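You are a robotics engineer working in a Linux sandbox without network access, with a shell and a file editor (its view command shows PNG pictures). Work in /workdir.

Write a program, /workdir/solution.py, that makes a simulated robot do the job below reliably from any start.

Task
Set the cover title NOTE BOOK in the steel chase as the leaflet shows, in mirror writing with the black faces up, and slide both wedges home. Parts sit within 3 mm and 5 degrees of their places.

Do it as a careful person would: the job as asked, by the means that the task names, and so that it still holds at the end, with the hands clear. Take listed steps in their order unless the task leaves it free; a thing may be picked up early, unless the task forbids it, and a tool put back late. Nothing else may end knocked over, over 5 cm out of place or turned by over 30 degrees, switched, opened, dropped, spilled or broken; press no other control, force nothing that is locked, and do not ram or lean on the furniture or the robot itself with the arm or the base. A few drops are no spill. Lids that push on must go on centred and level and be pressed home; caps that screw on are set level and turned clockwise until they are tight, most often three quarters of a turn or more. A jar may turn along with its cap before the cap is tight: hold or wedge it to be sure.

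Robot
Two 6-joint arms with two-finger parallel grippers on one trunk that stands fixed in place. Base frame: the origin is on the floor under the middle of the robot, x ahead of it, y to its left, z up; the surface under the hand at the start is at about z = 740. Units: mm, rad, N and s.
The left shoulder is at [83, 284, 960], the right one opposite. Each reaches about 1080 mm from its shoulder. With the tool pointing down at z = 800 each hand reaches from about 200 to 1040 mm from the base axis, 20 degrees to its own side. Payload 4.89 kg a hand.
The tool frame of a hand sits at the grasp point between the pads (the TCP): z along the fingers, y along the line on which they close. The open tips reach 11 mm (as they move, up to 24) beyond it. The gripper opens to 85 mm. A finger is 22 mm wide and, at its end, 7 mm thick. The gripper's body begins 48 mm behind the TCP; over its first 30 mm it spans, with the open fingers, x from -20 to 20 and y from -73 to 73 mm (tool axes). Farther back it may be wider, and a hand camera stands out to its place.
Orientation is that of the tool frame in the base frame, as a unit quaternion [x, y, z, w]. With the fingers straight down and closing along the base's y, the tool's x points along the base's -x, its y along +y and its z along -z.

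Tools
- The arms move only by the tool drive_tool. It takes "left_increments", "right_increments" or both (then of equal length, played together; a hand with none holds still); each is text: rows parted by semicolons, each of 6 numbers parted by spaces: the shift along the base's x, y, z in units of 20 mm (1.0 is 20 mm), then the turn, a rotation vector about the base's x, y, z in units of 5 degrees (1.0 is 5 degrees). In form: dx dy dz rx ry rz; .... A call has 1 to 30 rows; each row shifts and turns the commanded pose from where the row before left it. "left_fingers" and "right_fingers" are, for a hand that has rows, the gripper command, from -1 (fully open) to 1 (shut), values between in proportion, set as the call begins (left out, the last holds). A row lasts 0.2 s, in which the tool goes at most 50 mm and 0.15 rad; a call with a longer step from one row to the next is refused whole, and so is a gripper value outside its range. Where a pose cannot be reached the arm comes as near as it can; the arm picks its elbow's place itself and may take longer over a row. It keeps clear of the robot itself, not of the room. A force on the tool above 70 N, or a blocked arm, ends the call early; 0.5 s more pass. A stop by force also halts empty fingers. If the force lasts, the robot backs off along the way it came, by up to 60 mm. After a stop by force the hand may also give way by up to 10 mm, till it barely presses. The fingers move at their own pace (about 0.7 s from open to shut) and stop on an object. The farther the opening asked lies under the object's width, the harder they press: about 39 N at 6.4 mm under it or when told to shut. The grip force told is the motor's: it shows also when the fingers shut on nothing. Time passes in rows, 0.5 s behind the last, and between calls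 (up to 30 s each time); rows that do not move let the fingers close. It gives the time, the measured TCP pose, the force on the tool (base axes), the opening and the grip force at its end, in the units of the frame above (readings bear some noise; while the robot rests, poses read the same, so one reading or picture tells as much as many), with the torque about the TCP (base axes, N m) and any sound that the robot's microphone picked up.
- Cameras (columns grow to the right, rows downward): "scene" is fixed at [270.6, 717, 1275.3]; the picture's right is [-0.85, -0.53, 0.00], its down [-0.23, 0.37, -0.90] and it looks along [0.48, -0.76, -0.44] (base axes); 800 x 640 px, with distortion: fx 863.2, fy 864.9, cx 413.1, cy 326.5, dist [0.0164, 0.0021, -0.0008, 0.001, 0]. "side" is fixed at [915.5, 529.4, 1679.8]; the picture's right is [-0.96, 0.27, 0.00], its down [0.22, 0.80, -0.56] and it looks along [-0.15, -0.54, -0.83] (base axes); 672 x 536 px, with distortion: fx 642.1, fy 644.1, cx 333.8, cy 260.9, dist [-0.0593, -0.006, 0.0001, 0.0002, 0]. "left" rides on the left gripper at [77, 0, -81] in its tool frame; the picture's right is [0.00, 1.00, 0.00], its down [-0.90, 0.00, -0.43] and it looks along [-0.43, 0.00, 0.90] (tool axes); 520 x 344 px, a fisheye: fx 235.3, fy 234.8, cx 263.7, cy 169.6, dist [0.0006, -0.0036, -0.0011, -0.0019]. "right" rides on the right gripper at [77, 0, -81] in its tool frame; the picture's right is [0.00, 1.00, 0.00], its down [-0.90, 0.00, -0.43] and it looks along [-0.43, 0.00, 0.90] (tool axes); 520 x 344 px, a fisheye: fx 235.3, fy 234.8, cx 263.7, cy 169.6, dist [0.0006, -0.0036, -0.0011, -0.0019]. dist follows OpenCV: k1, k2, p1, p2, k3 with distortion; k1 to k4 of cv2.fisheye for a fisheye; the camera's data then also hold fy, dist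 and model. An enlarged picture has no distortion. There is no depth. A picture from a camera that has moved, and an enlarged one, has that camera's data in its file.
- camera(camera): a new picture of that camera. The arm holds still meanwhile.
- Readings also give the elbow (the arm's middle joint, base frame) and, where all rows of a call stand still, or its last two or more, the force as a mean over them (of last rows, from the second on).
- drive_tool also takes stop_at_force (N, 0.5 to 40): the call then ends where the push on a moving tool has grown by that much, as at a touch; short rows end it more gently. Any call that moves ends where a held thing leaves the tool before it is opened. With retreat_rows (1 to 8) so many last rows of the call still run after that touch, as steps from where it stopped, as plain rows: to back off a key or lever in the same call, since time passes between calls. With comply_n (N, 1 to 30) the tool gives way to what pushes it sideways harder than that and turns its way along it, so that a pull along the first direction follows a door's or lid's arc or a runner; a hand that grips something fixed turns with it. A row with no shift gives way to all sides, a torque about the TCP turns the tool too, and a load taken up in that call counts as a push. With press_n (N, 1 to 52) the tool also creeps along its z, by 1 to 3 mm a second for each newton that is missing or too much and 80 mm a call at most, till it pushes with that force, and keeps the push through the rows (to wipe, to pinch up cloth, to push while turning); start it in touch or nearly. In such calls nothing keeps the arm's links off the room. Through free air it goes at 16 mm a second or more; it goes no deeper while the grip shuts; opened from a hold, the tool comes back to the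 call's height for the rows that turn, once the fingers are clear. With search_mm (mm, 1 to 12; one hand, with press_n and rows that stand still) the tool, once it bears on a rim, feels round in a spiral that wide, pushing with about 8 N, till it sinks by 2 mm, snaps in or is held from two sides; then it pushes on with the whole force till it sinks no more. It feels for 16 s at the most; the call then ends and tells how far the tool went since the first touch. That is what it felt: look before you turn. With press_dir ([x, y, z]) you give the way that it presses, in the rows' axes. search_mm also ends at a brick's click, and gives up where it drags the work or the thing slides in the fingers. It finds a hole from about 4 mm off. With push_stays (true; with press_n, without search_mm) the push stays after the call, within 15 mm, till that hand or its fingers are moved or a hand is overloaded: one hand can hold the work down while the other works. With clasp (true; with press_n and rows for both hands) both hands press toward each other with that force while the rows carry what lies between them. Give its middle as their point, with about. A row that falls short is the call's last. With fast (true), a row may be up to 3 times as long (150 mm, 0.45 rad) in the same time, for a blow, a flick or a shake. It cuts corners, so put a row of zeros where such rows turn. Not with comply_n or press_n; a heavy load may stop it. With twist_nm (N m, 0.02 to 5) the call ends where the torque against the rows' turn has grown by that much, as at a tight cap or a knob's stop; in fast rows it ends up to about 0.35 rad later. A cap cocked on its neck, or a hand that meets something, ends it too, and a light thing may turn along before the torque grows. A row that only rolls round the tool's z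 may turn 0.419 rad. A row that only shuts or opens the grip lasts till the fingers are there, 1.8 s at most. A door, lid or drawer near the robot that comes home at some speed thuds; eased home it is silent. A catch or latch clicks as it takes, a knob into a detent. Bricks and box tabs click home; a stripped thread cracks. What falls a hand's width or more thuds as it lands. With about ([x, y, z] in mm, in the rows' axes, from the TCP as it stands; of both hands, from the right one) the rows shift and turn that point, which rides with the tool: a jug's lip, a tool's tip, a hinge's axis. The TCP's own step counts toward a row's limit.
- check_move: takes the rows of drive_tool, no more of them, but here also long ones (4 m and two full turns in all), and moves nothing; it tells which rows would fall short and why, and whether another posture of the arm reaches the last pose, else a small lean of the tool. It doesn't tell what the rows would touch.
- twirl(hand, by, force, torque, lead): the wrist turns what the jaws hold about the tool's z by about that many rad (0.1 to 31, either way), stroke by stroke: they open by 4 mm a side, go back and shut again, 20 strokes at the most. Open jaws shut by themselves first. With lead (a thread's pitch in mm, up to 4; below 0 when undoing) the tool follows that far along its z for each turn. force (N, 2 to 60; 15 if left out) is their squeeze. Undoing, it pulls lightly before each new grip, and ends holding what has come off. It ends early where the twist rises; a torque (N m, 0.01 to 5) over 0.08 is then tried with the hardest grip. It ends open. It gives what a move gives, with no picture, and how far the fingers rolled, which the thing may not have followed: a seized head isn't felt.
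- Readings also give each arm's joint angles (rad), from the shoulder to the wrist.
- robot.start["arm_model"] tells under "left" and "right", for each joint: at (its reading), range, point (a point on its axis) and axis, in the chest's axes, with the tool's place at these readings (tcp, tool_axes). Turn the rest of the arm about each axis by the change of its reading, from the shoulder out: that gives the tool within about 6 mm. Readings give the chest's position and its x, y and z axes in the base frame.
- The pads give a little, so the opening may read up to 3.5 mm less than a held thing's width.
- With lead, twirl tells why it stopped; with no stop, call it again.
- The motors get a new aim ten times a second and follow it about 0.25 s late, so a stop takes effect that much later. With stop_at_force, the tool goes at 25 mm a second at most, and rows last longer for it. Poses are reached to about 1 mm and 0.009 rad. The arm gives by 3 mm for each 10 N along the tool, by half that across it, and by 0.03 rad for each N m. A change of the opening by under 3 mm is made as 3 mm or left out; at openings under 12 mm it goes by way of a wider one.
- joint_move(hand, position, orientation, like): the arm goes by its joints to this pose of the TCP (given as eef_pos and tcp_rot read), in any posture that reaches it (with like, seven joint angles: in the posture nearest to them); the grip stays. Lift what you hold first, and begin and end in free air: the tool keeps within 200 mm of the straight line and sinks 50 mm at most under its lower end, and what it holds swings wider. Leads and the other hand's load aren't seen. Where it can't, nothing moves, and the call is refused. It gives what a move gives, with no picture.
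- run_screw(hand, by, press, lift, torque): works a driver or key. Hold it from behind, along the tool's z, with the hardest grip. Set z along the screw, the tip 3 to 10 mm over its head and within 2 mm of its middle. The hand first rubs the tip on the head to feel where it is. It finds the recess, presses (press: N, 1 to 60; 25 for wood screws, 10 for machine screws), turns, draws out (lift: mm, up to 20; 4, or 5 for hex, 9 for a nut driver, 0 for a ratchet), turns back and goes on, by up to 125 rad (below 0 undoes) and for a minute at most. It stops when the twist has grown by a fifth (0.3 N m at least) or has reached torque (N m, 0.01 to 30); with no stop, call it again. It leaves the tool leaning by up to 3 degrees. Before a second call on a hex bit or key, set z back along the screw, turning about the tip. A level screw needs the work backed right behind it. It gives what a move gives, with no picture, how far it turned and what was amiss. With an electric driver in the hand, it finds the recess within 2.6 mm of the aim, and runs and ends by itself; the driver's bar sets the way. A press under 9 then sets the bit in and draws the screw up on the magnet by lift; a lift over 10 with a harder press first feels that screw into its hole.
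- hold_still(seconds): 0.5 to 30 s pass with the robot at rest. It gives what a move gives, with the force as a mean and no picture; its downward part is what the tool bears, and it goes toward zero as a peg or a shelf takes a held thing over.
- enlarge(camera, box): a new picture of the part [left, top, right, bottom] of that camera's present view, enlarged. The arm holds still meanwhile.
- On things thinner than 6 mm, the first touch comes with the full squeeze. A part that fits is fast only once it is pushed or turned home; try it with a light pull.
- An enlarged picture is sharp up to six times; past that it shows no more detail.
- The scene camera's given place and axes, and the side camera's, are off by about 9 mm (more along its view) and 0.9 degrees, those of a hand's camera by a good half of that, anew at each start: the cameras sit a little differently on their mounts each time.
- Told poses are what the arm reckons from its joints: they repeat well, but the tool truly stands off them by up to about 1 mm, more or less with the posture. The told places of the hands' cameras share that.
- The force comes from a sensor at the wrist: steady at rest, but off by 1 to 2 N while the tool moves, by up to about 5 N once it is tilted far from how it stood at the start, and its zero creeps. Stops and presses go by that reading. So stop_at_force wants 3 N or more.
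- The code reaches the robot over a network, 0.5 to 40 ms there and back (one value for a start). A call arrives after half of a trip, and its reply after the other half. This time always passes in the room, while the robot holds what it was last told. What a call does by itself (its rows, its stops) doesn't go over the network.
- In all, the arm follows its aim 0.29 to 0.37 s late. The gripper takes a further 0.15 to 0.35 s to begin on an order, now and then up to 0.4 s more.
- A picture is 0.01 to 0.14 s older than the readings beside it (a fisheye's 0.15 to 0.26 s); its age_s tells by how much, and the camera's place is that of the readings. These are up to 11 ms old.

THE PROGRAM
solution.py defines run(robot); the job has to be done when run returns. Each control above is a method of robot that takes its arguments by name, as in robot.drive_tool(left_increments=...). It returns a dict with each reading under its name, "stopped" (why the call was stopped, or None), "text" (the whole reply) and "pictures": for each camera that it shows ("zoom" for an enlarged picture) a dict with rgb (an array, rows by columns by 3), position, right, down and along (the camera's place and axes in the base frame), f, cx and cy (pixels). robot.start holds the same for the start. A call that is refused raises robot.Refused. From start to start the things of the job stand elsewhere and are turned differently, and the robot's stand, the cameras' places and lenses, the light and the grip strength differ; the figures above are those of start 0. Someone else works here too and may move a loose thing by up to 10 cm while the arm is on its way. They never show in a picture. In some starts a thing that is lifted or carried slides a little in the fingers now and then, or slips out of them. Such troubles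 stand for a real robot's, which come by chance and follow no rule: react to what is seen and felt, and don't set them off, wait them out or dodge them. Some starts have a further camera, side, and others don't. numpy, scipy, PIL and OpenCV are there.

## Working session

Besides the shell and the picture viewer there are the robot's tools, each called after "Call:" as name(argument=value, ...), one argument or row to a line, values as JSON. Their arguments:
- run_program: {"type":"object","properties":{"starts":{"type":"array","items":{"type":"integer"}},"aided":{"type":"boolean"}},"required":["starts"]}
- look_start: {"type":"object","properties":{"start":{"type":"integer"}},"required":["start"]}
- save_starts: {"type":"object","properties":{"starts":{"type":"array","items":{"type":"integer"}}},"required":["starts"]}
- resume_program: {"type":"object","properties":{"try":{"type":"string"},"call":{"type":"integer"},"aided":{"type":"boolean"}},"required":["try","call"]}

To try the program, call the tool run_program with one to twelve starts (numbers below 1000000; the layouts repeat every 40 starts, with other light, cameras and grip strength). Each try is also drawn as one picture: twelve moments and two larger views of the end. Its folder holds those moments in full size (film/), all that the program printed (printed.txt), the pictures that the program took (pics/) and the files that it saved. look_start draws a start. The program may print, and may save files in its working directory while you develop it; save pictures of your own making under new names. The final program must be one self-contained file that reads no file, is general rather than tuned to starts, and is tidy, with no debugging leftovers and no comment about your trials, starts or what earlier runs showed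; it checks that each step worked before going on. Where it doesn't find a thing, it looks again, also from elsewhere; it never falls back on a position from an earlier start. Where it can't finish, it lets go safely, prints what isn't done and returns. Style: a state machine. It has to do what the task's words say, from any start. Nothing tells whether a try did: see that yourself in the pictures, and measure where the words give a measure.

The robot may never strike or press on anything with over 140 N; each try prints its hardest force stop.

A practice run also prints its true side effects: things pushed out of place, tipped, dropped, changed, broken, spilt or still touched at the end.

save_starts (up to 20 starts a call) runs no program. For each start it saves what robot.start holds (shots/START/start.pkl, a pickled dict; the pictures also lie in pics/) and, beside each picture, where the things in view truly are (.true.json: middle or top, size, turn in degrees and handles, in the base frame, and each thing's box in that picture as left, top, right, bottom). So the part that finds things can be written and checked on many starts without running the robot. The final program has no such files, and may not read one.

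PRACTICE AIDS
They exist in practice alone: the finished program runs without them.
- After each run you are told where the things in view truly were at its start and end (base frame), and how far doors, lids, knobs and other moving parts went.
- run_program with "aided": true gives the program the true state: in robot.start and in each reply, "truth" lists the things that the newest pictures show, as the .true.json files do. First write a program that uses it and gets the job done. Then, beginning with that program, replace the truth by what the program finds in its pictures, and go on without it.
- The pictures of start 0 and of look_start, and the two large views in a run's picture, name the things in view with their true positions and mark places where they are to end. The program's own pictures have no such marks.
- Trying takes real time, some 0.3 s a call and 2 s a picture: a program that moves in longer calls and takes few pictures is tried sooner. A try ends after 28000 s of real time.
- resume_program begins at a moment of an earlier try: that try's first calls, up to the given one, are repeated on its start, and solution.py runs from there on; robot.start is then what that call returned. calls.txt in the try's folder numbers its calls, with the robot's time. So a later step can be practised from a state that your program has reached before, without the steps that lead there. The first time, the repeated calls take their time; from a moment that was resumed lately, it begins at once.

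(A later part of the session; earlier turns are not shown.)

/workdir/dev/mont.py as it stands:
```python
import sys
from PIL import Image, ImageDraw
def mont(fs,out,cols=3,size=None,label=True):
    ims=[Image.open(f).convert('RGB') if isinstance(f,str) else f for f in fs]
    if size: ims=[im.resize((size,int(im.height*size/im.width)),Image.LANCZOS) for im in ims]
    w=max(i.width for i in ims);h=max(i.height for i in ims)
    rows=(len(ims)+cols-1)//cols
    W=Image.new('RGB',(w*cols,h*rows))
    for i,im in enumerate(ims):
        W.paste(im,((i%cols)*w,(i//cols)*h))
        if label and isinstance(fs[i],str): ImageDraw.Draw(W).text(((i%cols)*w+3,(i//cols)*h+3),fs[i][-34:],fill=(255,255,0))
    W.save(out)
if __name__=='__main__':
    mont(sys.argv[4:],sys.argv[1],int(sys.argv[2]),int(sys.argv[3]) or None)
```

View /tmp/a.png

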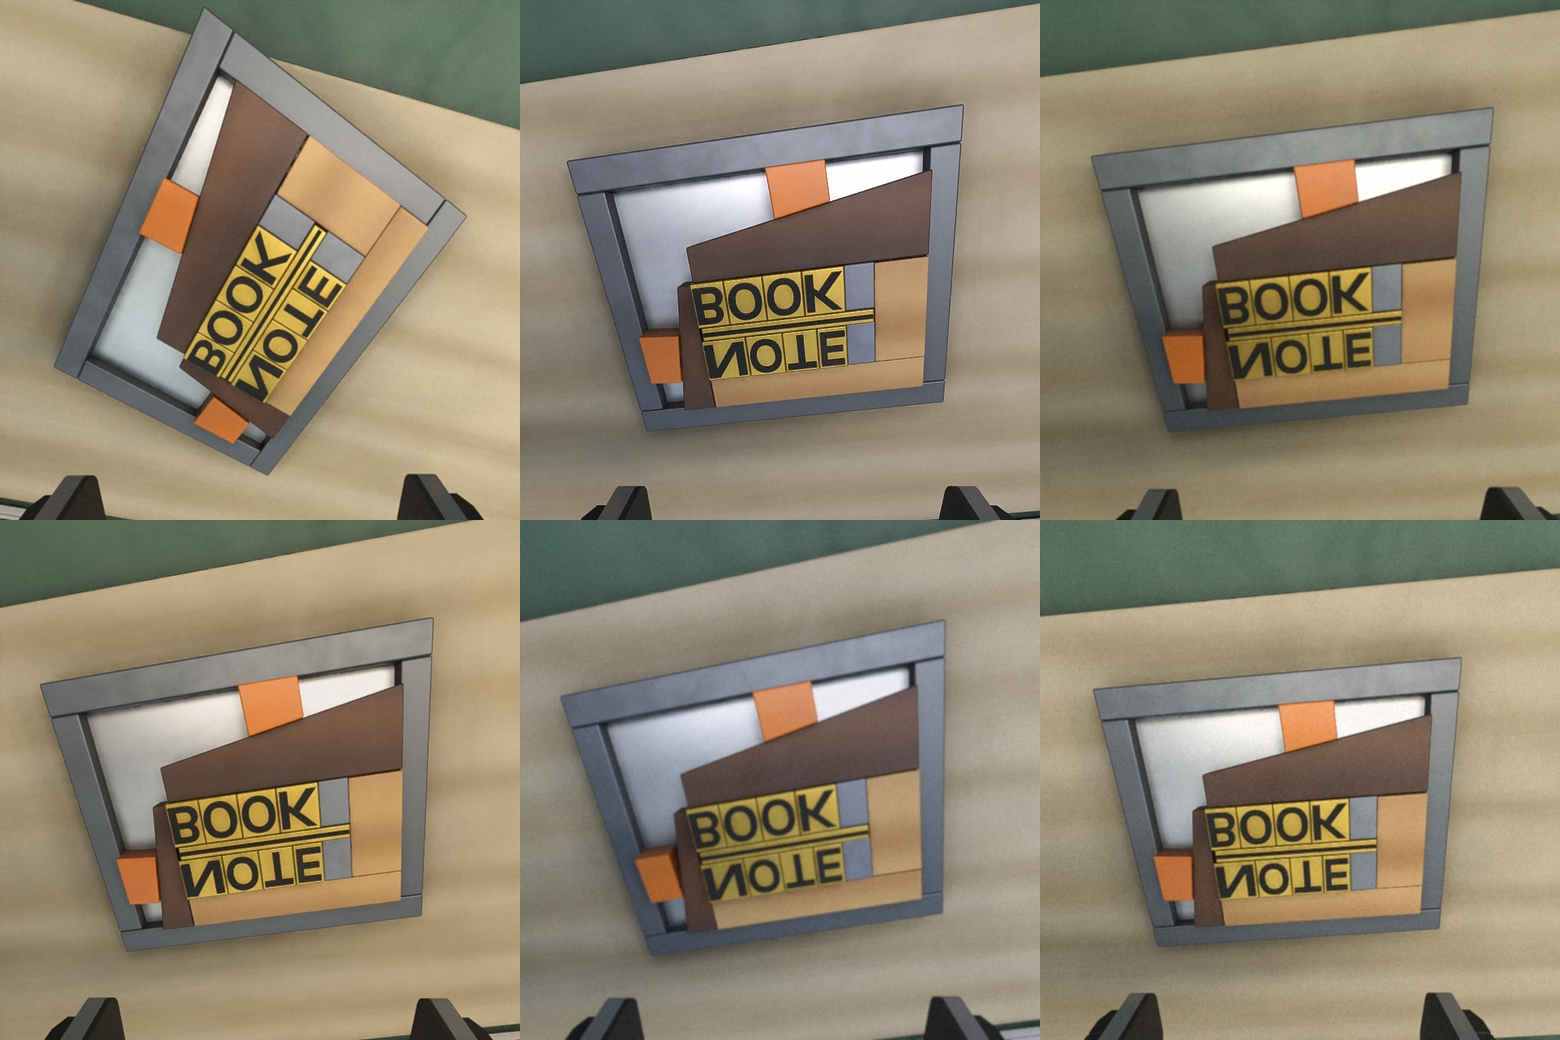

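View /workdir/runs/029_start2016/film.png

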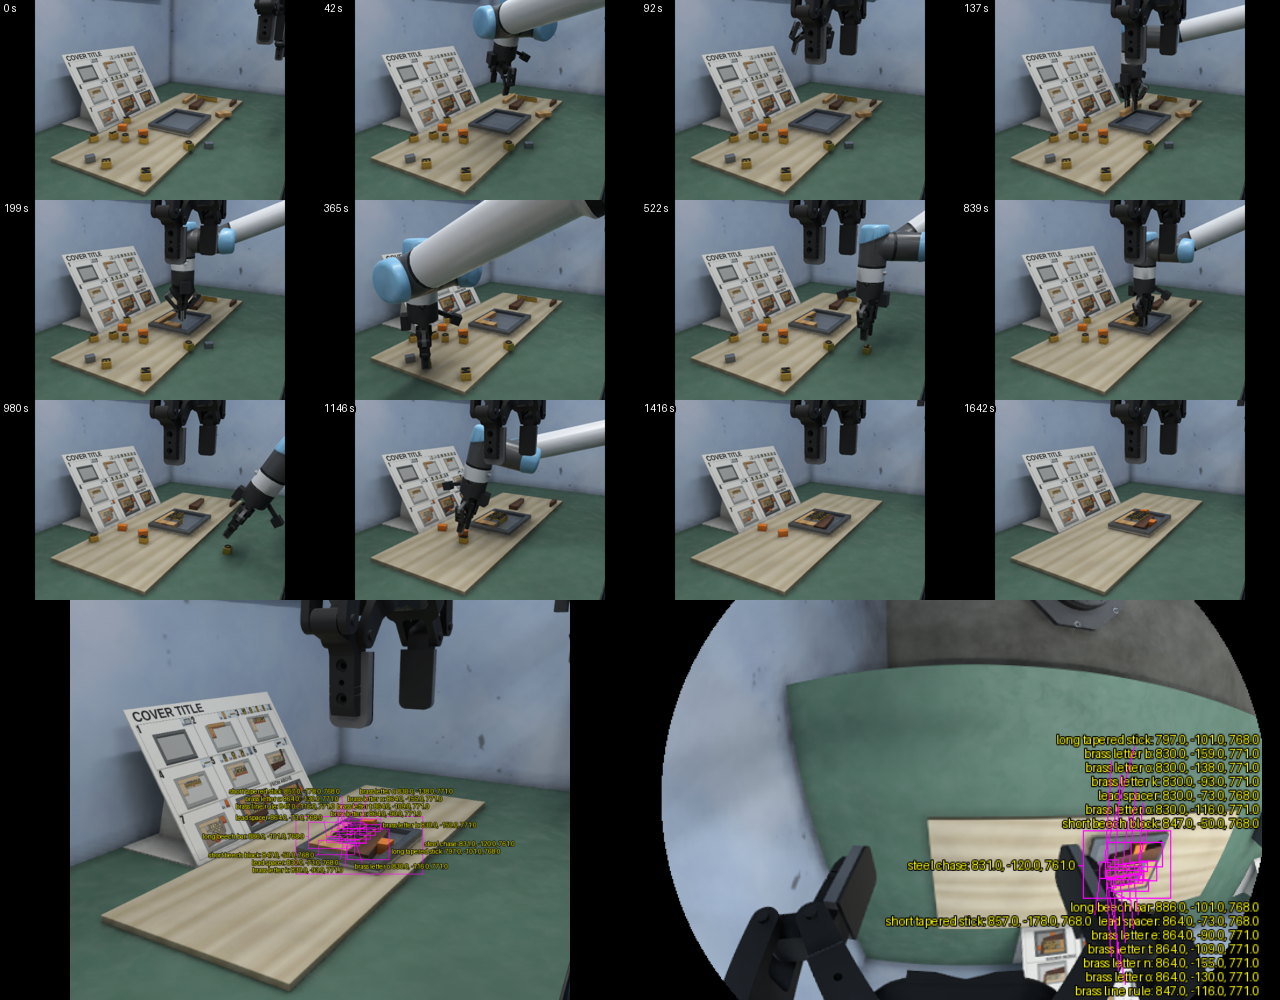

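```bash
cd /workdir && cat src/i_job.py
```

```text
# ---------------------------------------------------------------- the job

CARRY_HEIGHT = 45.0  # of a carried part's underside over the board
MOST_EFFORT = 70     # rounds that one slot may take


class Job(Workshop):
    """The state machine. Each state does one step, checks it and returns the next state."""

    def __init__(self, robot):
        super().__init__(robot)
        self.troubles = Trouble, robot.Refused, ValueError, cv2.error  # the last two: a picture that made no sense
        self.slot = None      # the slot being filled
        self.part = None      # the part being handled
        self.grip = None      # how it is held, as one of Grips
        self.opening = None   # with which the fingers come to it
        self.lifted = False   # whether it was taken up and has not been set down
        self.face = None      # the face to lay it down on; None if it goes into the chase
        self.goal = None      # its pose as it lands, and after the slide in the chase
        self.shove = None     # the slot and the direction of the next push
        self.botched = []     # poses of the tool at which a pick for this slot has failed
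        self.calibrated = False
        self.surveys = 0
        self.effort = self.effort_at_survey = self.most_filled = 0

    def begin(self):
        for side in ("right", "left"):
            self.arm = self.arms[side]
            self.travel(PARKED[side], WIDEST)
        return self.survey

    def survey(self):
        """Finds the chase, the site and the loose parts. Letters are read anew, and emptied slots checked anew."""
        if self.effort > MOST_EFFORT:
            return self.give_up
        views = self.overview((0, 50, -40)[self.surveys % 3])
        self.surveys += 1
        self.effort = self.effort_at_survey = self.effort + 12
        if not self.calibrated:
            rim = spot_chase(views, self.level + FLOOR + WALL)
            site = rim if rim is None else Site.spot(views, self.level, rim[:3, 3])
            if site is None:
                return self.survey
            self.rim, self.site = facing_like(rim, -90), site
            self.calibrate()
            self.site = Site.spot(views, self.level, self.rim[:3, 3]) or site
        self.loose = [part for part in self.loose if part.sure() and part.kind.name not in LETTERS]
        for part in self.loose:
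            part.failures = 0
        self.misses = []
        self.take_stock(views)
        for slot in self.slots[:self.most_filled]:
            if slot.place is None:
                slot.take(slot.home)
        return self.check if self.filled() else self.choose

    def calibrate(self):
        """Feels the height of the chase's floor, and fits both hand cameras to the chase's rim."""
        arm = self.use("right")
        touch = pose(self.rim[:3, 3] + (tip_reach(0) - WALL) * UP, DOWN)
        self.travel(shifted(touch, 50 * UP), 0)
        touched = arm.feel(shifted(touch, -15 * UP), 4, slow=22)
        floor = arm.tool[2, 3] - tip_reach(0)
        arm.move(shifted(touch, 50 * UP))
        if not touched or abs(floor - FLOOR - self.level) > 12:
            raise Trouble("the chase's floor was not felt")
        self.rim[2, 3] = floor + WALL
        views = {"left": [], "right": []}
        for side, own in views.items():
            self.use(side).camera.error = np.eye(4)
            while len(own) < 6:
                own.append(self.view_of(self.rim[:3, 3], 135, (230, 330)[len(own) % 2], own, variety=90, slant=18))
        rim = fit_rim(views["right"], self.rim, (14, 5, 2), calibrate=True)
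        by_left = rim if rim is None else fit_rim(views["left"], rim, (14, 5, 2), calibrate=True, known=True)
        if by_left is None or distance(by_left, rim) > 4 or distance(rim, self.rim) > 40:
            raise Trouble("the views of the chase do not agree")
        self.rim, self.level, self.calibrated = rim, floor - FLOOR, True

    def likeliest(self):
        """The loose part to deal with next: one that is in the way in the chase, or the best for the slot."""
        kind = self.slot.kind

        def rank(part):
            doubt = 0 if part.kind is kind else 1 if part.kind is None else 2
            misfit = round(2 * abs(np.log(part.area / (1.4 * kind.size[0] * kind.size[1]))))
            return doubt + part.failures, misfit, not part.moved, np.linalg.norm(part.middle - self.rim[:3, 3])

        strays = [part for part in self.loose if part.failures < 3 and self.in_chase(part.middle)]
        fitting = [part for part in self.loose if part.failures < 5 and part.material == kind.material
                   and (part.kind is kind or not part.sure())]
        return min(strays or fitting, key=rank, default=None)

    def choose(self):
        """Turns to the first empty slot and the part for it; if that leads nowhere, all is looked over again."""
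        if len(self.filled()) > self.most_filled:
            self.most_filled, self.effort, self.effort_at_survey, self.botched = len(self.filled()), 0, 0, []
        self.slot = self.next_slot()
        if self.slot is None:
            return self.finish
        self.part, self.effort = self.likeliest(), self.effort + 1
        return self.survey if self.part is None or self.effort > self.effort_at_survey + 24 else self.inspect

    def inspect(self):
        """Makes out the part; after a failure with it, first the unknown things beside it."""
        beside = [other for other in self.loose if other.kind is None and not other.failures
                  and np.linalg.norm(other.middle - self.part.middle) < other.radius() + self.part.radius() + 40]
        part = self.part = beside[0] if beside and self.part.kind and self.part.failures else self.part
        if self.identify(part):
            return self.plan if self.likeliest() is part else self.choose
        part.failures += 1
        self.misses.append(part.middle)
        if part.kind is None or part.failures > 1:
            self.loose.remove(part)
        return self.search

    def search(self):
        """Looks around the place where the part in question was last known to be."""
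        middle, views = np.append(self.part.middle[:2], self.level + 12), []
        self.arm_for(middle)
        while len(views) < 2:
            views.append(self.view_of(middle, 170, 280, views, slant=15))
        self.take_stock(views)
        return self.choose

    def plan(self):
        """Decides which hand takes the part how: straight into the chase, or to a free spot, turning it over."""
        part, slot, kind = self.part, self.slot, self.part.kind
        if kind is slot.kind and slot.adoptions < 2 and slot.on_its_way(inverse(self.chase) @ part.place):
            slot.adoptions += 1
            self.enter()
            return self.check
        terrain = self.terrain(without=part)
        picks = {side: ways_to_pick(arm, terrain, part, self.botched) for side, arm in self.arms.items()}
        options = []
        if kind is slot.kind:
            landings = ways_to_land(self.arms["right"], terrain, self.chase, slot, picks["right"][0])
            options += [(merit + 0.3 + part.moved, "right", index, None) for index, merit, _, _ in landings]
        onto, steps = turnovers(kind)
        now, spots = kind.face_down(part.place), self.resting_spots(terrain, part)
        for face, side in itertools.product([now] + onto[now], picks):
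            if spots and len(picks[side][0]) and (face == now or steps[face] < steps[now]):
                rest = way_to_rest(self.arms[side], terrain, kind, face, picks[side][0], spots)
                if rest is not None:
                    merit = picks[side][0].merits[rest[0]] + 0.3 * (side == "right") + 2.0 * (face != now)
                    options.append((merit, side, rest[0], face))
        if not options:
            return self.drag
        _, side, index, self.face = max(options, key=lambda option: option[0])
        self.grip, self.opening = picks[side][0][[index]], picks[side][1][index]
        self.use(side)
        return self.pick

    def drag(self):
        """No grip gets at the part: the fingertips draw it by its top to where it has more room."""
        arm, part = self.arm_for(self.part.middle), self.part
        way = way_to_drag(arm, self.terrain(without=part), part)
        if way is None:
            part.failures += 1
            return self.choose
        tool, shift = way
        self.travel(shifted(tool, 30 * UP), 0)
        if arm.feel(shifted(tool, -6 * UP), 4, slow=11) and distance(arm.tool, tool) < 5:
            arm.drive(arm.through([shifted(arm.tool, shift)], 3), press_n=6, press_dir=[0, 0, -1])
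            part.lies(part.kind, shifted(part.place, shift))
        arm.move(shifted(arm.tool, 30 * UP))
        return self.choose

    def pick(self):
        """Takes the part, and checks by the opening that it is the right thing, held the right way."""
        arm, part, width = self.arm, self.part, self.grip.widths[0]
        tool = part.place @ self.grip.tools[0]
        out = way_out(tool)
        tips = apply(tool, hand_points(width, self.opening))[:, 2].min()
        rise = max(part.outline[:, 2].max(), self.level + 23) + 14 - tips
        above = arm.drawn_in(shifted(tool, out * rise / out[2]))
        self.travel(above, self.opening)
        arm.feel(tool, 6, slow=3)
        arrived = distance(arm.tool, tool) < 4
        if arrived:
            arm.fingers(0)
        if not arrived or not -4.5 < arm.opening - width < 2.5:
            self.botched.append(tool)
            arm.fingers(max(self.opening, arm.opening + 6 * arrived))
            arm.move(above)
            raise Trouble("the fingers did not close on the part" if arrived else "the fingers met something")
        slip = apply(inverse(tool), arm.tool[:3, 3]) * [1, 0, 1]
        self.hold(self.grip.tools[0] @ pose(slip))
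        self.loose.remove(part)
        arm.width, part.moved, self.lifted = arm.opening, True, True
        rise = self.level + CARRY_HEIGHT - part.kind.lowest(part.place)
        clear = arm.drawn_in(shifted(tool, 18 * out + UP * (rise - 18 * out[2])))
        arm.move(shifted(arm.tool, 18 * out), clear, step=15)
        return self.carry

    def hold(self, tool_on_part):
        self.grip.tools[0] = tool_on_part
        self.arm.load = apply(inverse(tool_on_part), self.part.kind.solid)

    def best_landing(self):
        landings = ways_to_land(self.arm, self.terrain(), self.chase, self.slot, self.grip)
        return max(landings, key=lambda way: way[1], default=None)

    def allow_for_slide(self, place):
        """The held part is now here. If it cannot be landed so, its sag is left for the floor to take out."""
        arm = self.arm
        print(f"The {self.part.kind.name} has slid in the fingers.")
        self.hold(inverse(place) @ arm.tool)
        level = laid_flat(self.part.kind, place, 20)
        if level is not None and self.best_landing() is None:
            pads = apply(arm.tool, [0, 0, tip_reach(arm.opening) - 6])
            self.hold(inverse(shifted(level, pads - apply(level @ inverse(place), pads))) @ arm.tool)

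    def aim(self):
        """Finds the goal for the part as it is held, and gives the tool's pose over it."""
        arm, kind, terrain = self.arm, self.part.kind, self.terrain()
        if self.face is None:
            landing = self.best_landing()
            if landing is None:
                self.face = kind.face_down(self.part.place)
            else:
                self.goal = landing[2:]
        if self.face is not None:
            spots = self.resting_spots(terrain, self.part)
            rests = (way_to_rest(arm, terrain, kind, face, self.grip, spots)
                     for face in (self.face, kind.face_down(self.part.place)))
            rest = next(filter(None, rests), None)
            self.goal = (self.part.place if rest is None else rest[1]), None
        rise = self.level + CARRY_HEIGHT - kind.lowest(self.goal[0])
        return shifted(self.goal[0] @ self.grip.tools[0], rise * UP)

    def carry(self):
        """Brings the part over its goal. At the chase, looks how it sits in the fingers and where the chase is."""
        arm, above = self.arm, self.aim()
        for attempt in range(3):
            self.travel(above)
            if self.face is not None:
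                return self.lower
            view = arm.look(apply(arm.tool, [30, 0, 15]), 100)
            place = slid_in_hand(self.part.kind, view, arm.tool @ inverse(self.grip.tools[0]), arm.tool[:3, :3])
            if place is not None:
                self.allow_for_slide(place)
            if not attempt and not rim_stays(view, self.rim):
                self.find_chase()
            above = self.aim()
            if distance(above, arm.tool) < 15 and angle_between(above, arm.tool) < 15:
                arm.move(above)
                return self.lower
        raise Trouble("the part does not come to rest over its goal")

    def lower(self):
        """Sets the part down by touch and lets go; in the chase it is first slid up to its left neighbour."""
        arm, part, slot = self.arm, self.part, self.slot
        above, tool = arm.tool, self.goal[0] @ self.grip.tools[0]
        touched = arm.feel(shifted(tool, -9 * UP), 4, slow=13)
        if self.face is None and (not touched or arm.tool[2, 3] - tool[2, 3] > 7):
            arm.move(above)
            raise Trouble("the part did not land where it should")
        if not touched:
            arm.feel(shifted(tool, -25 * UP), 4, slow=16)
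        if self.face is None and slot.slack is not None:
            left, down = self.chase[:3, :3] @ TO_LEFT, arm.tool[2, 3]
            arm.move(shifted(arm.tool, 1.8 * UP))
            arm.feel(shifted(arm.tool, left * (distance(*self.goal) + 3)), 5, slow=20)
            arm.move(shifted(arm.tool, -left * slot.slack + UP * (down + 0.3 - arm.tool[2, 3])))
        place = laid_flat(part.kind, arm.tool @ inverse(self.grip.tools[0]), 90)
        place[2, 3] = self.goal[0][2, 3]
        arm.fingers(self.grip.widths[0] + (RELEASE if self.face is None else 10))
        part.lies(part.kind, place)
        self.loose.append(part)
        self.lifted = False
        tips = apply(arm.tool, hand_points(arm.opening, arm.opening))[:, 2].min()
        rise = max(part.outline[:, 2].max(), self.level + 30) + 12 - tips
        arm.move(arm.drawn_in(shifted(arm.tool, rise * UP)), step=12)
        if self.face is not None:
            return self.choose
        self.enter()
        self.shove = slot, slot.way
        return self.push

    def enter(self):
        """The loose part counts as the slot's from now on."""
        self.loose.remove(self.part)
        self.slot.take(inverse(self.chase) @ self.part.place)

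    def push(self):
        """Pushes a part in the chase until it meets resistance."""
        arm, (slot, way) = self.use("right"), self.shove
        slot.pushes, slot.stirred = slot.pushes + 1, True
        plan = way_to_push(arm, self.terrain(without=slot), self.chase, slot, way)
        if plan is None:
            return self.check
        start, end, all_the_way = plan
        direction = self.chase[:3, :3] @ way
        rise = UP * (self.chase[2, 3] + 36 + tip_reach(0) - start[2, 3])
        self.travel(shifted(start, rise), 0)
        arm.feel(start, 5, slow=3)
        if distance(arm.tool, start) < 2.5:
            if slot.is_wedge and all_the_way:
                end = shifted(end, direction * (BITE + 0.7 * (slot.full_pushes - len(slot.stops))))
                stopped = arm.press(end, WEDGE_FORCE + 2 * min(len(slot.stops), 3))
            else:
                stopped = arm.feel(shifted(end, direction * 3 * all_the_way), 6, slow=13)
            slot.full_pushes += stopped or all_the_way
            slot.stops += [tuple(way)] * stopped
        back = shifted(arm.tool, -direction * min(2, distance(arm.tool, start)))
        arm.move(back, shifted(back, rise), step=12)
        return self.check

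    def check(self):
        """Measures the forme. Gaps are closed, and what is not found in its slot counts as loose again."""
        self.use("right")
        views, doubtful = [], self.filled()
        while doubtful and len(views) < 2:
            views.append(self.view_forme(views))
            doubtful = [slot for slot in doubtful if not self.locate(slot, views[-1])]
        doubtful = [slot for slot in doubtful if not self.locate_closely(slot)]
        for slot in doubtful:
            self.loose.append(Part(slot.kind.material))
            self.loose[-1].lies(slot.kind, self.chase @ slot.place)
            slot.place = None
        for slot in [] if doubtful else self.filled()[::-1]:
            for way in slot.ways_to_go():
                if way_to_push(self.arm, self.terrain(without=slot), self.chase, slot, way):
                    self.shove = slot, way
                    return self.push
        return self.choose

    def recover(self):
        """After a trouble: a part that is still held goes to a free spot; else the hand rises and looks around."""
        arm, part = self.arm, self.part
        self.effort += 2
        if self.effort > MOST_EFFORT + 24:
            return self.give_up
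        rise = max(self.level + 90 - arm.tool[2, 3], 0)
        arm.drive(arm.through([arm.drawn_in(shifted(arm.tool, rise * UP))], 12))
        if part is None:
            return self.survey
        if arm.load is not None:
            self.face = part.kind.face_down(part.place)
            return self.carry
        if self.lifted:
            part.middle, self.lifted = arm.tool[:3, 3], False
            return self.search
        part.failures += 1
        return self.search if part in self.loose else self.check

    def give_up(self):
        """Sets down what is still held."""
        arm = self.arm
        if arm.load is not None:
            arm.feel(shifted(arm.tool, UP * (self.level - 20 - apply(arm.tool, arm.load)[:, 2].min())), 4)
            arm.fingers(arm.opening + 10)
            arm.drive(arm.through([arm.drawn_in(shifted(arm.tool, 70 * UP))], 12))
        return self.finish

    def finish(self):
        """Tells what is not done, and takes the hand away."""
        undone = [slot.kind.name for slot in self.slots if not slot.sits_well()]
        print("Not done: " + ", ".join(undone) if undone else "The forme is set and locked.")
        self.travel(PARKED[self.arm.side], WIDEST)
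        return None

    def step(self, state):
        """Runs a state, and gives the one that follows it."""
        try:
            return state()
        except self.troubles as trouble:
            print(f"Trouble in step {state.__name__}: {trouble}")
            return {self.finish: None, self.give_up: self.finish}.get(state, self.recover)


def run(robot):
    job = Job(robot)
    state = job.begin
    while state is not None:
        state = job.step(state)
```

```bash
cd /workdir && tail -n 90 runs/029_start2016/calls.txt | cut -c1-260; ls runs/029_start2016/pics | grep zoom.png | sort -n | tail -20
```

```text
636 1437.3 s drive_tool
637 1438.9 s drive_tool
638 1444.2 s drive_tool
639 1448.7 s drive_tool
640 1449.9 s drive_tool
641 1451.5 s drive_tool
642 1453.0 s drive_tool
643 1453.0 s enlarge
644 1454.8 s drive_tool
645 1454.8 s enlarge
646 1459.6 s drive_tool
647 1462.8 s drive_tool
648 1464.2 s drive_tool
649 1466.1 s drive_tool
650 1469.6 s drive_tool
651 1469.6 s enlarge
652 1470.8 s drive_tool
653 1474.2 s drive_tool
654 1475.8 s drive_tool
655 1477.3 s drive_tool
656 1480.8 s drive_tool
657 1483.0 s drive_tool
658 1486.4 s drive_tool
659 1487.9 s drive_tool
660 1490.7 s drive_tool
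661 1490.7 s enlarge
662 1495.2 s drive_tool
663 1497.8 s drive_tool
664 1502.2 s drive_tool
665 1503.9 s drive_tool
666 1506.7 s drive_tool
667 1506.8 s enlarge
668 1511.8 s drive_tool
669 1516.0 s drive_tool
670 1516.0 s enlarge
671 1521.9 s drive_tool
672 1521.9 s enlarge
673 1526.2 s drive_tool
674 1529.0 s drive_tool
675 1530.4 s drive_tool
676 1532.0 s drive_tool
677 1538.2 s drive_tool
678 1542.2 s drive_tool
679 1543.4 s drive_tool
680 1545.0 s drive_tool
681 1549.9 s drive_tool
682 1553.3 s drive_tool
683 1553.3 s enlarge
684 1555.3 s drive_tool
685 1555.3 s enlarge
686 1559.4 s drive_tool
687 1562.7 s drive_tool
688 1564.5 s drive_tool
689 1566.4 s drive_tool
690 1572.3 s drive_tool
691 1572.3 s enlarge
692 1573.5 s drive_tool
693 1576.6 s drive_tool
694 1577.8 s drive_tool
695 1579.3 s drive_tool
696 1582.5 s drive_tool
697 1585.2 s drive_tool
698 1589.0 s drive_tool
699 1590.7 s drive_tool
700 1592.3 s drive_tool
701 1592.3 s enlarge
702 1595.6 s drive_tool
703 1598.6 s drive_tool
704 1600.2 s drive_tool
705 1601.9 s drive_tool
706 1601.9 s enlarge
707 1605.7 s drive_tool
708 1608.3 s drive_tool
709 1610.6 s drive_tool
710 1612.2 s drive_tool
711 1613.9 s drive_tool
712 1613.9 s enlarge
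713 1617.2 s drive_tool
714 1619.8 s drive_tool
715 1622.0 s drive_tool
716 1623.7 s drive_tool
717 1625.3 s drive_tool
718 1625.4 s enlarge
719 1628.6 s drive_tool
720 1631.3 s drive_tool
721 1633.8 s drive_tool
722 1635.4 s drive_tool
723 1637.1 s drive_tool
724 1637.1 s enlarge
725 1642.2 s drive_tool
665_zoom.png
678_zoom.png
684_zoom.png
688_zoom.png
690_zoom.png
701_zoom.png
703_zoom.png
709_zoom.png
720_zoom.png
726_zoom.png
729_zoom.png
731_zoom.png
742_zoom.png
744_zoom.png
751_zoom.png
761_zoom.png
766_zoom.png
772_zoom.png
778_zoom.png
784_zoom.png
```

```bash
cd /workdir && export OMP_NUM_THREADS=1 OPENBLAS_NUM_THREADS=1 && python3 - <<'E'
import sys
sys.path.insert(0,'dev')
from mont import mont
from PIL import Image
ims=[Image.open(f'runs/029_start2016/pics/{n}_zoom.png').convert('RGB') for n in (726,729,731,742,744,751,761,766,784)]
mont(ims,'/tmp/a.png',3,520)
E
```

```text
(no output)
```

View /tmp/a.png

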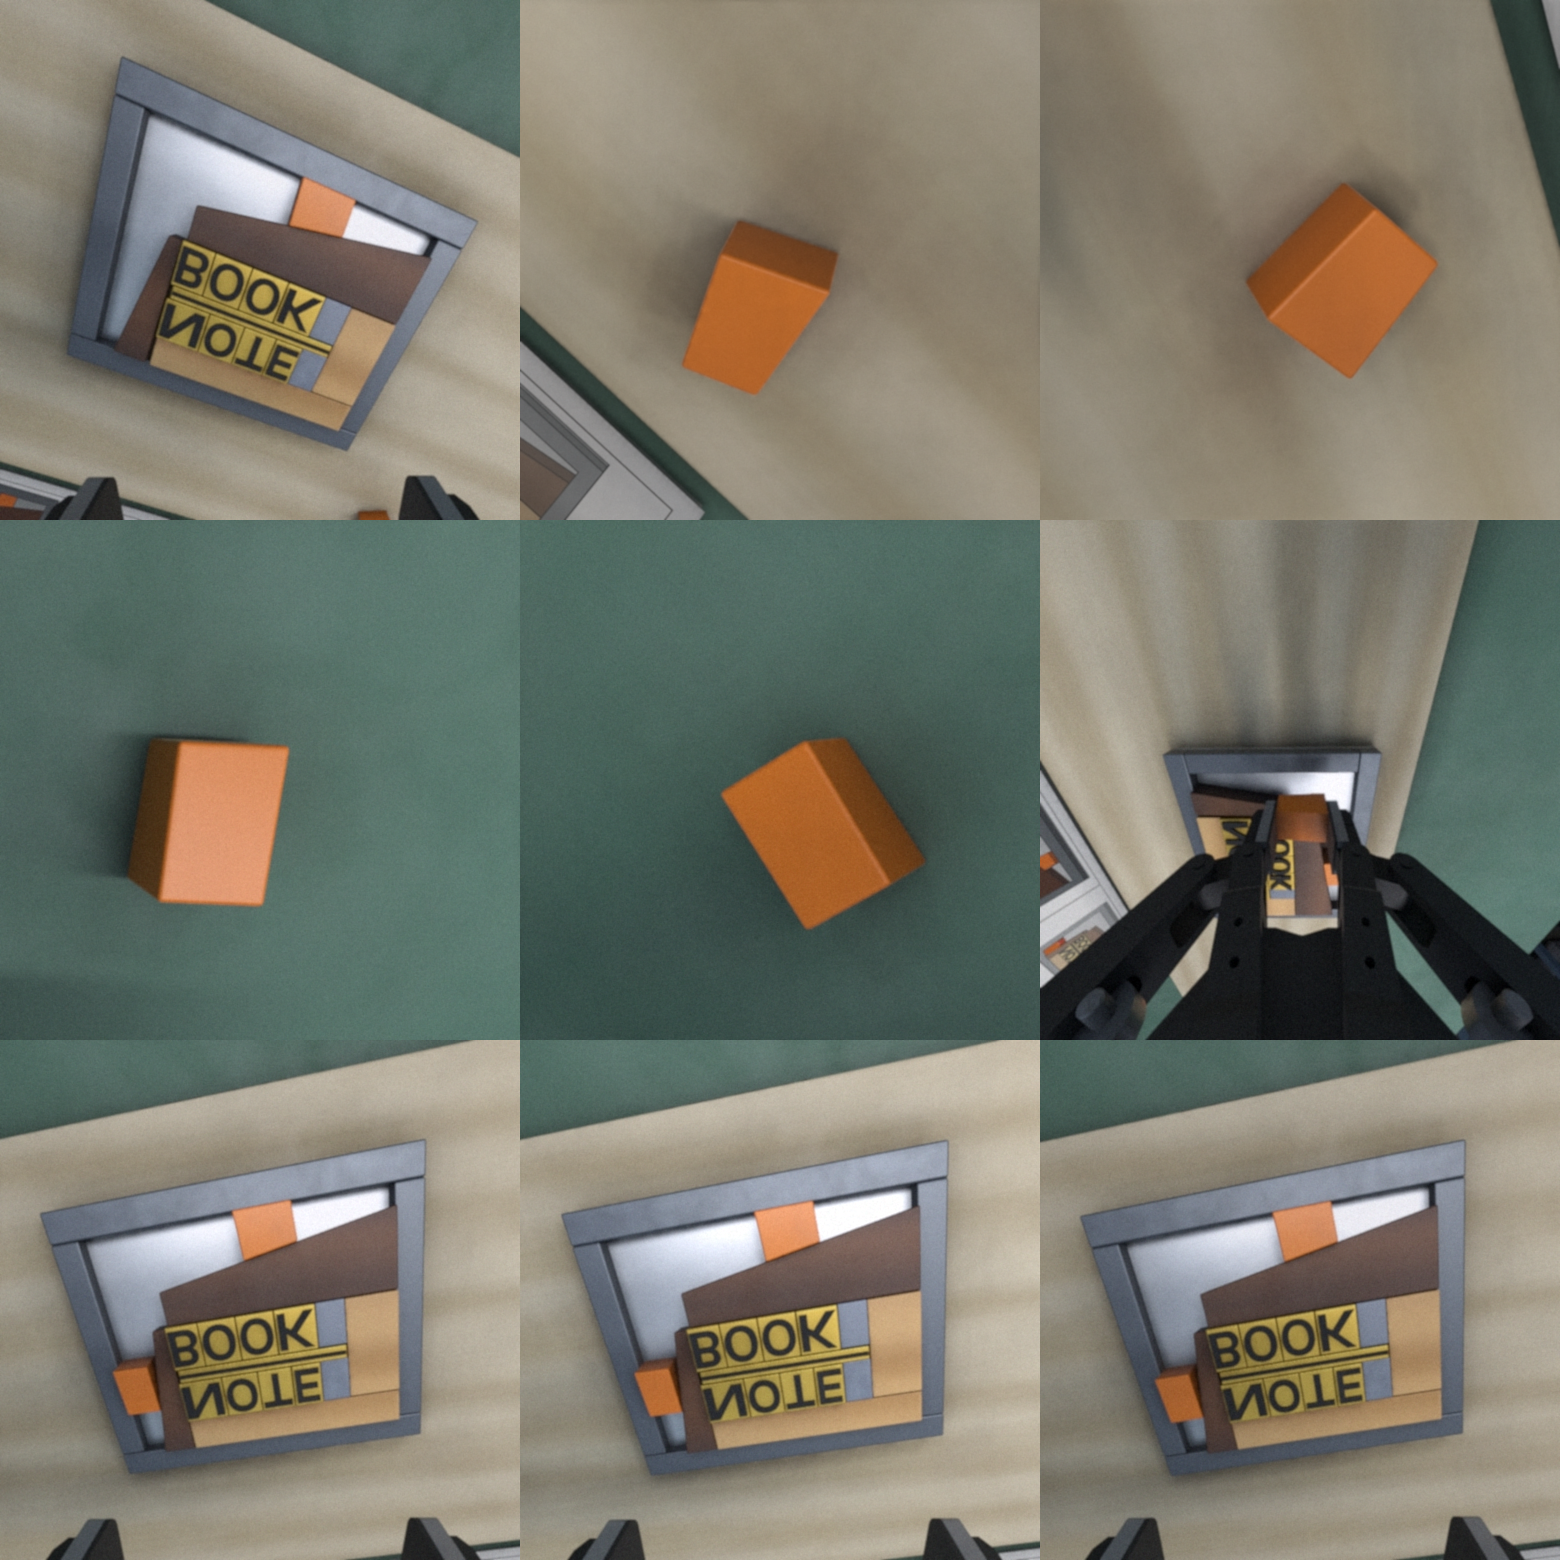

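```bash
cd /workdir && cat src/h_shop.py
```

```text
# ---------------------------------------------------------------- what is known about the table

RIM_TO_CHASE = pose((-CHASE_INSIDE[0] / 2, CHASE_INSIDE[1] / 2, -WALL))


def facing_like(rim, yaw):
    """The chase is the same both ways round: the way that is nearer to this yaw."""
    return rim if abs(wrap(yaw_of(rim) - yaw)) <= 90 else rim @ flat(0, 0, 0, 180)


class Part:
    """A loose part: at first a patch of some material, and once inspected a kind with a pose."""

    def __init__(self, material, outline=None, middle=None, area=None):
        self.material, self.outline, self.middle, self.area = material, outline, middle, area
        self.kind = self.place = None
        self.moved = False
        self.failures = 0

    def lies(self, kind, place):
        self.kind, self.place, self.area = kind, place, kind.areas[kind.face_down(place)]
        self.middle, self.outline = place[:3, 3], apply(place, kind.solid)

    def sure(self):
        """Whether its kind is beyond doubt; a letter has to show its face for that."""
        return self.kind is not None and (self.kind.name not in LETTERS or self.kind.upright(self.place))

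    def radius(self):
        return np.linalg.norm(self.outline - self.middle, axis=1).max()

    def solid(self):
        return self.outline if self.kind else np.concatenate([self.outline - 18 * UP, self.outline + 6 * UP])

    def roofs(self):
        return self.kind.roofs(self.place) if self.kind else [self.outline + 12 * UP]


class Workshop:
    """The chase, the forme and the loose parts as far as they are known, and the ways to learn more."""

    def __init__(self, robot):
        self.arms = {side: Arm(robot, side) for side in SHOULDERS}
        self.arm = None   # the one at work; the other is parked
        self.level = TABLE + BOARD
        self.site = self.rim = None
        self.slots, self.loose = make_slots(), []
        self.misses = []  # places at which no part could be made out

    @property
    def chase(self):
        return self.rim @ RIM_TO_CHASE

    def filled(self):
        return [slot for slot in self.slots if slot.place is not None]

    def next_slot(self):
        return next((slot for slot in self.slots if slot.place is None), None)

    def top_of(self, slot):
        return apply(self.chase @ slot.place, slot.kind.solid[:4])

    def chase_outline(self, size=CHASE_OUTSIDE):
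        return apply(self.rim, at_height(np.array(rectangle(*size)), 0))

    def in_chase(self, point):
        return depth_inside(self.chase_outline(), point) > 0

    def solids(self, without=None, material=None):
        """The corners of all parts, or all of one material, whose poses are known."""
        known = [(slot.kind, self.chase @ slot.place) for slot in self.filled()]
        known += [(part.kind, part.place) for part in self.loose if part.kind and part is not without]
        return [apply(place, kind.solid) for kind, place in known if material in (None, kind.material)]

    def terrain(self, without=None):
        outer, inner = self.chase_outline(), self.chase_outline(CHASE_INSIDE)
        roofs = self.site.roofs() + [inner - WALL * UP]
        roofs += [np.array([outer[i - 1], outer[i], inner[i], inner[i - 1]]) for i in range(4)]
        roofs += [roof for part in self.loose if part is not without for roof in part.roofs()]
        roofs += [roof for slot in self.filled() if slot is not without
                  for roof in slot.kind.roofs(self.chase @ slot.place)]
        return Terrain(self.level - BOARD, roofs)

    def resting_spots(self, terrain, part):
        """Free spots on the board or the table before it, in easy reach of the right hand; the best first."""
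        points = box_corners(np.arange(420, self.site.foot - 70, 15), np.arange(-480, 121, 15), [0])
        points = points[[depth_inside(self.site.table, point) > 30 for point in points]]
        points[:, 2] = terrain.height(points)
        room = np.maximum(terrain.room(points, self.level), terrain.room(points, self.level - BOARD))
        room -= np.linalg.norm(part.kind.size) / 2
        far = self.arms["right"].bearing(points)[1]
        cost = 0.15 * np.linalg.norm(points - part.middle, axis=1) - 2 * np.minimum(room, 70) \
            + 0.1 * np.linalg.norm(points - self.rim[:3, 3], axis=1) + 0.5 * np.abs(far - np.clip(far, 520, 720))
        usable = (room > 18) & (far > 430) & (far < 820)
        spots = []
        for point in points[usable][np.argsort(cost[usable])]:
            if len(spots) < 10 and all(np.linalg.norm(point - spot) > 60 for spot in spots):
                spots.append(point)
        return spots

    # -- getting about

    def use(self, side):
        if self.arm not in (None, self.arms[side]):
            self.travel(PARKED[self.arm.side], WIDEST)
        self.arm = self.arms[side]
        return self.arm

    def arm_for(self, point):
        right, left = (self.arms[side].bearing(point)[1] for side in ("right", "left"))
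        return self.use("right" if right < max(850, left) and point[1] < 150 else "left")

    def travel(self, goal, opening=None, terrain=None):
        """Takes the working hand to a pose, clear of all that is known; it carries nothing over the forme."""
        arm, stations = self.arm, [goal]
        if self.site is not None:
            corners = self.chase_outline(CHASE_OUTSIDE + 20)
            detours = [*corners[:, None], corners[[3, 0]], corners[[2, 1]], [(self.site.foot - 170, goal[1, 3])]]
            forme = [point for slot in self.filled() for point in along_outline(self.top_of(slot), 10)]
            stations = arm.route(terrain or self.terrain(), goal, arm.opening if opening is None else opening,
                                 self.level, detours, np.array(forme))
            if stations is None:
                raise Trouble("no free way")
        arm.move(*stations, opening=opening, step=40 if arm.load is None else 28)

    def view_of(self, target, radius, away, earlier=(), variety=45.0, slant=24.0):
        """A picture of a point from a handy place that differs from those of the earlier views by up to variety."""
        arm, terrain = self.arm, self.terrain()
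        tools = np.concatenate([arm.viewpoints(terrain, target, away * farther) for farther in (1, 1.3)])
        if not len(tools):
            raise Trouble("no place to look from")
        cameras = tools @ arm.mount
        eyes = cameras[:, :3, 3]
        sights, lengths = unit(eyes - target), np.linalg.norm(eyes - target, axis=1)
        apart = np.full(len(tools), variety)
        for view in earlier:
            turned = degrees_apart(cameras[:, :3, 0], view.told[:3, 0])
            apart = np.minimum(apart, degrees_apart(sights, unit(view.eye - target)) + 0.3 * turned * (variety > 60))
        fingertips = apply(tools, box_corners([11], [-WIDEST / 2, WIDEST / 2], [tip_reach(WIDEST)]))
        beside = degrees_apart(unit(eyes[:, None] - fingertips), sights[:, None]).min(axis=1)
        hidden = np.maximum(np.degrees(np.arctan(0.75 * radius / lengths)) - beside, 0)
        cost = 0.8 * np.abs(degrees_apart(sights, UP) - slant) + 0.25 * lean_of(tools) + 0.3 * (lengths - away)
        cost += 0.04 * sum(degrees_apart(tools[:, :3, 0], heading) for heading in (arm.tool[:3, 0], DOWN[:, 0]))
        if arm.load is not None:
            cost += [100 * self.in_chase(position) for position in tools[:, :3, 3]]
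        self.travel(tools[(cost + 3 * hidden - apart).argmin()], None if arm.load is not None else WIDEST, terrain)
        return arm.look(target, radius)

    # -- finding things

    def overview(self, shift):
        """Pictures of the whole work place from high up."""
        views = []
        for side, rows in (("left", (250,)), ("right", (0, -235, -470))):
            arm, own = self.use(side), []
            for row, y in enumerate(rows):
                for x, lean in ((617, 0), (800, 15))[::-1 if row % 2 else 1]:
                    self.travel(pose((x - abs(shift), y + shift, 1040), turn("y", -lean) @ DOWN), WIDEST)
                    eye = (arm.tool @ arm.mount)[:3, 3]
                    own.append(arm.look(eye - 370 * turn("y", -lean - 11) @ UP, 215))
            if self.site is None:
                arm.camera.balance(own)
            views += own
        return views

    def fallen_in(self, view, material, without):
        """Mask of where a part that has fallen into the chase shows: on top of the forme, or on the floor.

        There lead is grey on grey, and is told by its sharp edges.
        """
        scale = view.scale(self.rim[:3, 3])
        tops = view.paint([self.top_of(slot) for slot in self.filled() if slot.kind.material not in (material, "lead")])
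        mask = morph(tops & (view.share(material) > 0.5), cv2.MORPH_OPEN, 2 * round(5 * scale) + 1)
        if material == "lead":
            inner = self.chase_outline(CHASE_INSIDE - 9)
            floor = view.paint([inner]) & view.paint([inner - WALL * UP]) & ~view.paint(self.solids(without), 4.5)
            rough = np.abs(view.colours(1.0) - view.colours(1.0 + scale))[..., 2] > 0.035
            mask |= morph(rough & floor & view.free(), cv2.MORPH_CLOSE, 2 * round(11 * scale) + 1)
        return mask & view.free()

    def unexplained(self, view, material, z, without=None):
        """The blobs of a material in a view that known things do not account for."""
        ignored = view.paint(self.solids(without, material if material in ("brass", "orange") else None), 2.0)
        if material == "lead":
            steel = np.concatenate([self.chase_outline(), self.chase_outline() - (WALL + FLOOR) * UP])
            paper = np.concatenate([self.site.leaflet, self.site.leaflet - [4, 0, BOARD]])
            ignored |= view.paint([steel, paper], 2.5)
        slot = self.next_slot()
        wanted = without is not None or slot is not None and slot.kind.material == material
        return blobs(view, material, z, ignored, wanted and self.fallen_in(view, material, without))

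    def is_gone(self, part, views):
        """Whether views that ought to show the part do not."""
        others = self.solids(without=part, material=part.material if part.kind else None)
        areas = [view.share(part.material)[view.paint([part.solid()]) & ~view.paint(others, 1.0)].sum()
                 / view.scale(part.middle) ** 2
                 for view in views if view.shows(part.outline).all() and view.steepness(part.middle) > 0.72]
        return bool(areas) and max(areas) < max(0.2 * part.area, 60)

    def likely_middle(self, view, pixel):
        """Where a part lies whose middle shows at this pixel: on top of the forme, on the board or on the table."""
        on_forme, on_board, on_table = (view.on_plane(pixel, self.level + z + 12) for z in (FLOOR + 20, 0, -BOARD))
        if any(depth_inside(self.top_of(slot), on_forme) > 0 for slot in self.filled()):
            return on_forme
        return on_board if depth_inside(self.site.board, on_board) > 0 else on_table

    def take_stock(self, views):
        """Brings the list of loose parts in line with these views."""
        self.loose = [part for part in self.loose if not self.is_gone(part, views)]
        for material in PART_MATERIALS:
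            seen = [(whole + view.steepness(middle), view, outline, middle, area) for view in views
                    for outline, middle, area, whole in self.unexplained(view, material, self.level + 12)
                    if view.steepness(middle) > 0.62 and area < (1800 if material == "lead" else 9000)
                    and self.site.may_hold_part(middle, view.eye)]
            for _, view, outline, middle, area in sorted(seen, key=lambda sighting: -sighting[0]):
                pixel = view.project(middle)
                middle = self.likely_middle(view, pixel)
                part = Part(material, view.on_plane(outline, middle[2]), middle, area)
                part.failures = sum(np.linalg.norm((miss - middle)[:2]) < 20 for miss in self.misses)
                new = all(depth_inside(view.project(other.solid()), pixel) < 0 for other in self.loose)
                if new and (part.failures < 3 or not self.in_chase(middle)):
                    self.loose.append(part)

    def identify(self, part):
        """Looks at a part from several sides for its kind and pose. Tells whether that worked."""
        self.arm_for(part.middle)
        middle, radius = part.middle, part.radius() + 22
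        views, sightings = [], []
        while len(views) < 5:
            slant = (24 if len(views) < 2 else 36) - 10 * (part.failures % 2)
            view = self.view_of(middle, radius, 140 + 0.8 * radius, views, slant=slant)
            views.append(view)
            found = self.unexplained(view, part.material, middle[2], without=part)
            depths = [depth_inside(blob[0], view.project(middle)) / view.scale(middle) for blob in found]
            if max(depths, default=-np.inf) < -15:
                if not sightings:
                    return False
                continue
            outline, _, _, whole = found[np.argmax(depths)]
            sightings.append((view, outline))
            middle, radius = crossing(sightings, middle[2]), radius if whole else min(1.3 * radius, 130)
            if len(sightings) < 2:
                continue
            kind, place, rating = self.make_out(part, sightings, middle)
            if rating < (SURE_RATING if len(views) < 4 else FAIR_RATING):
                continue
            face_shown = max(unit(view.eye - place[:3, 3]) @ place[:3, 2] for view in views) > 0.3
            if kind.glyph is None or face_shown or len(views) >= 4:
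                part.lies(kind, place)
                self.take_stock(views[-2:])
                if part not in self.loose:
                    self.loose.append(part)
                return True
        return False

    def make_out(self, part, sightings, middle):
        """The kind, pose and rating that explain these sightings of a part best."""
        views = [view for view, _ in sightings]
        cover = [solid for solid in self.solids(without=part)
                 if depth_inside(solid, middle) < 0 and solid[:, 2].max() > middle[2] - 3]
        levels = [-BOARD, 0] + [FLOOR, FLOOR + WALL, FLOOR + 18, FLOOR + 24] * self.in_chase(middle)
        levels = self.level + np.array(levels)
        before = [(part.kind, part.place[None])] if part.kind else []
        expected = (part.kind, part.place) if part.moved else None
        guesses = before + guesses_by_outline(part.material, sightings, middle)
        results = [recognise(guesses, views, middle, levels, cover, expected)]
        if results[0][2] < SURE_RATING or self.in_chase(middle):
            outline = np.concatenate([view.on_plane(outline, middle[2]) for view, outline in sightings])
            guesses = guesses_by_trial(part.material, views[-3:], outline, levels, cover)
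            results.append(recognise(guesses, views, middle, levels, cover, expected))
        kind, place, rating = max(results, key=lambda result: result[2])
        as_left = expected is not None and kind is part.kind and distance(place, part.place) < 6 \
            and angle_between(kind.nearest_twin(place, part.place), part.place) < 10
        return kind, place, rating + 0.12 * as_left

    def find_chase(self):
        """Finds the chase again after it was not seen where it stood."""
        views = []
        for _ in range(3):
            views.append(self.view_of(self.rim[:3, 3], 240, 330, views, slant=15))
            for guess in (spot_chase(views, self.rim[2, 3]), self.rim):
                rim = guess if guess is None else fit_rim(views, guess, (12, 4, 2))
                if rim is not None:
                    self.rim = facing_like(rim, yaw_of(self.rim))
                    return
        raise Trouble("the chase is not to be found")

    def view_forme(self, earlier):
        """A picture of the forme, by which the chase's pose is brought up to date."""
        views = list(earlier)
        for attempt in range(3):
            if attempt:
                self.find_chase()
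            views.append(self.view_of(apply(self.chase, [80, -60, 15]), 125, 240, views, slant=15))
            rim = fit_rim(views[-1:], self.rim, (5, 2))
            if rim is not None:
                self.rim = rim
                return views[-1]
        raise Trouble("the chase cannot be measured")

    def locate(self, slot, view):
        """Measures where a slot's part lies, anywhere on its way home. Tells whether it is there, the right way up."""
        kind, chase = slot.kind, self.chase
        cover = [np.maximum(solid, [-np.inf, -np.inf, chase[2, 3] + kind.height]) for solid in self.solids()
                 if solid[:, 2].max() > chase[2, 3] + kind.height + RELIEF * (kind.glyph is not None) + 0.5]
        evidence = Evidence(kind, [view], (chase @ slot.place)[:3, 3], top_only=True, cover=cover)
        swing, axes = 120 / kind.size.max(), chase[:3, :3]
        results = [evidence.climb(chase @ slot.place, (2, 2, 0, 0, 0, swing), axes)]
        if slot.stirred or results[0][1] < 0.86:
            way = (slot.home - slot.place)[:3, 3] / 2
            spread = (*(np.abs(way[:2]) + 5), 0, 0, 0, 6 + swing)
            results.append(evidence.climb(chase @ slot.home, (2.5, 2.5, 0, 0, 0, swing), axes))
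            results.append(evidence.climb(chase @ shifted(slot.place, way), spread, axes, first=1500))
        place, rating = max(results, key=lambda result: result[1])
        if rating < 0.78 - 0.15 * slot.adoptions or view.shows(apply(place, kind.corners[:4])).sum() < 3:
            return False
        for rolled in (place @ roll for roll in kind.rolls[1:] if slot.stirred):
            rolled = shifted(rolled, (chase[2, 3] - kind.lowest(rolled)) * UP)
            if evidence.climb(rolled, (2, 2, 0, 0, 0, swing / 2), axes)[1] > rating + 0.03 * slot.adoptions:
                return False
        square = pose(place[:3, 3], (chase @ slot.home)[:3, :3])
        square, square_rating = evidence.climb(square, (1, 1, 0, 0, 0, 0), axes)
        slot.place, slot.stirred = inverse(chase) @ (square if square_rating > rating - 0.02 else place), False
        return True

    def locate_closely(self, slot):
        """Like locate, in up to two views from close by: glare can wash a part out in one view."""
        middle = apply(self.chase, (slot.place + slot.home)[:3, 3] / 2)
        radius, views = (slot.kind.size.max() + distance(slot.place, slot.home)) / 2 + 28, []
        while len(views) < 2:
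            views.append(self.view_of(middle, radius, 140 + 0.8 * radius, views))
            if self.locate(slot, views[-1]):
                return True
        return False
```

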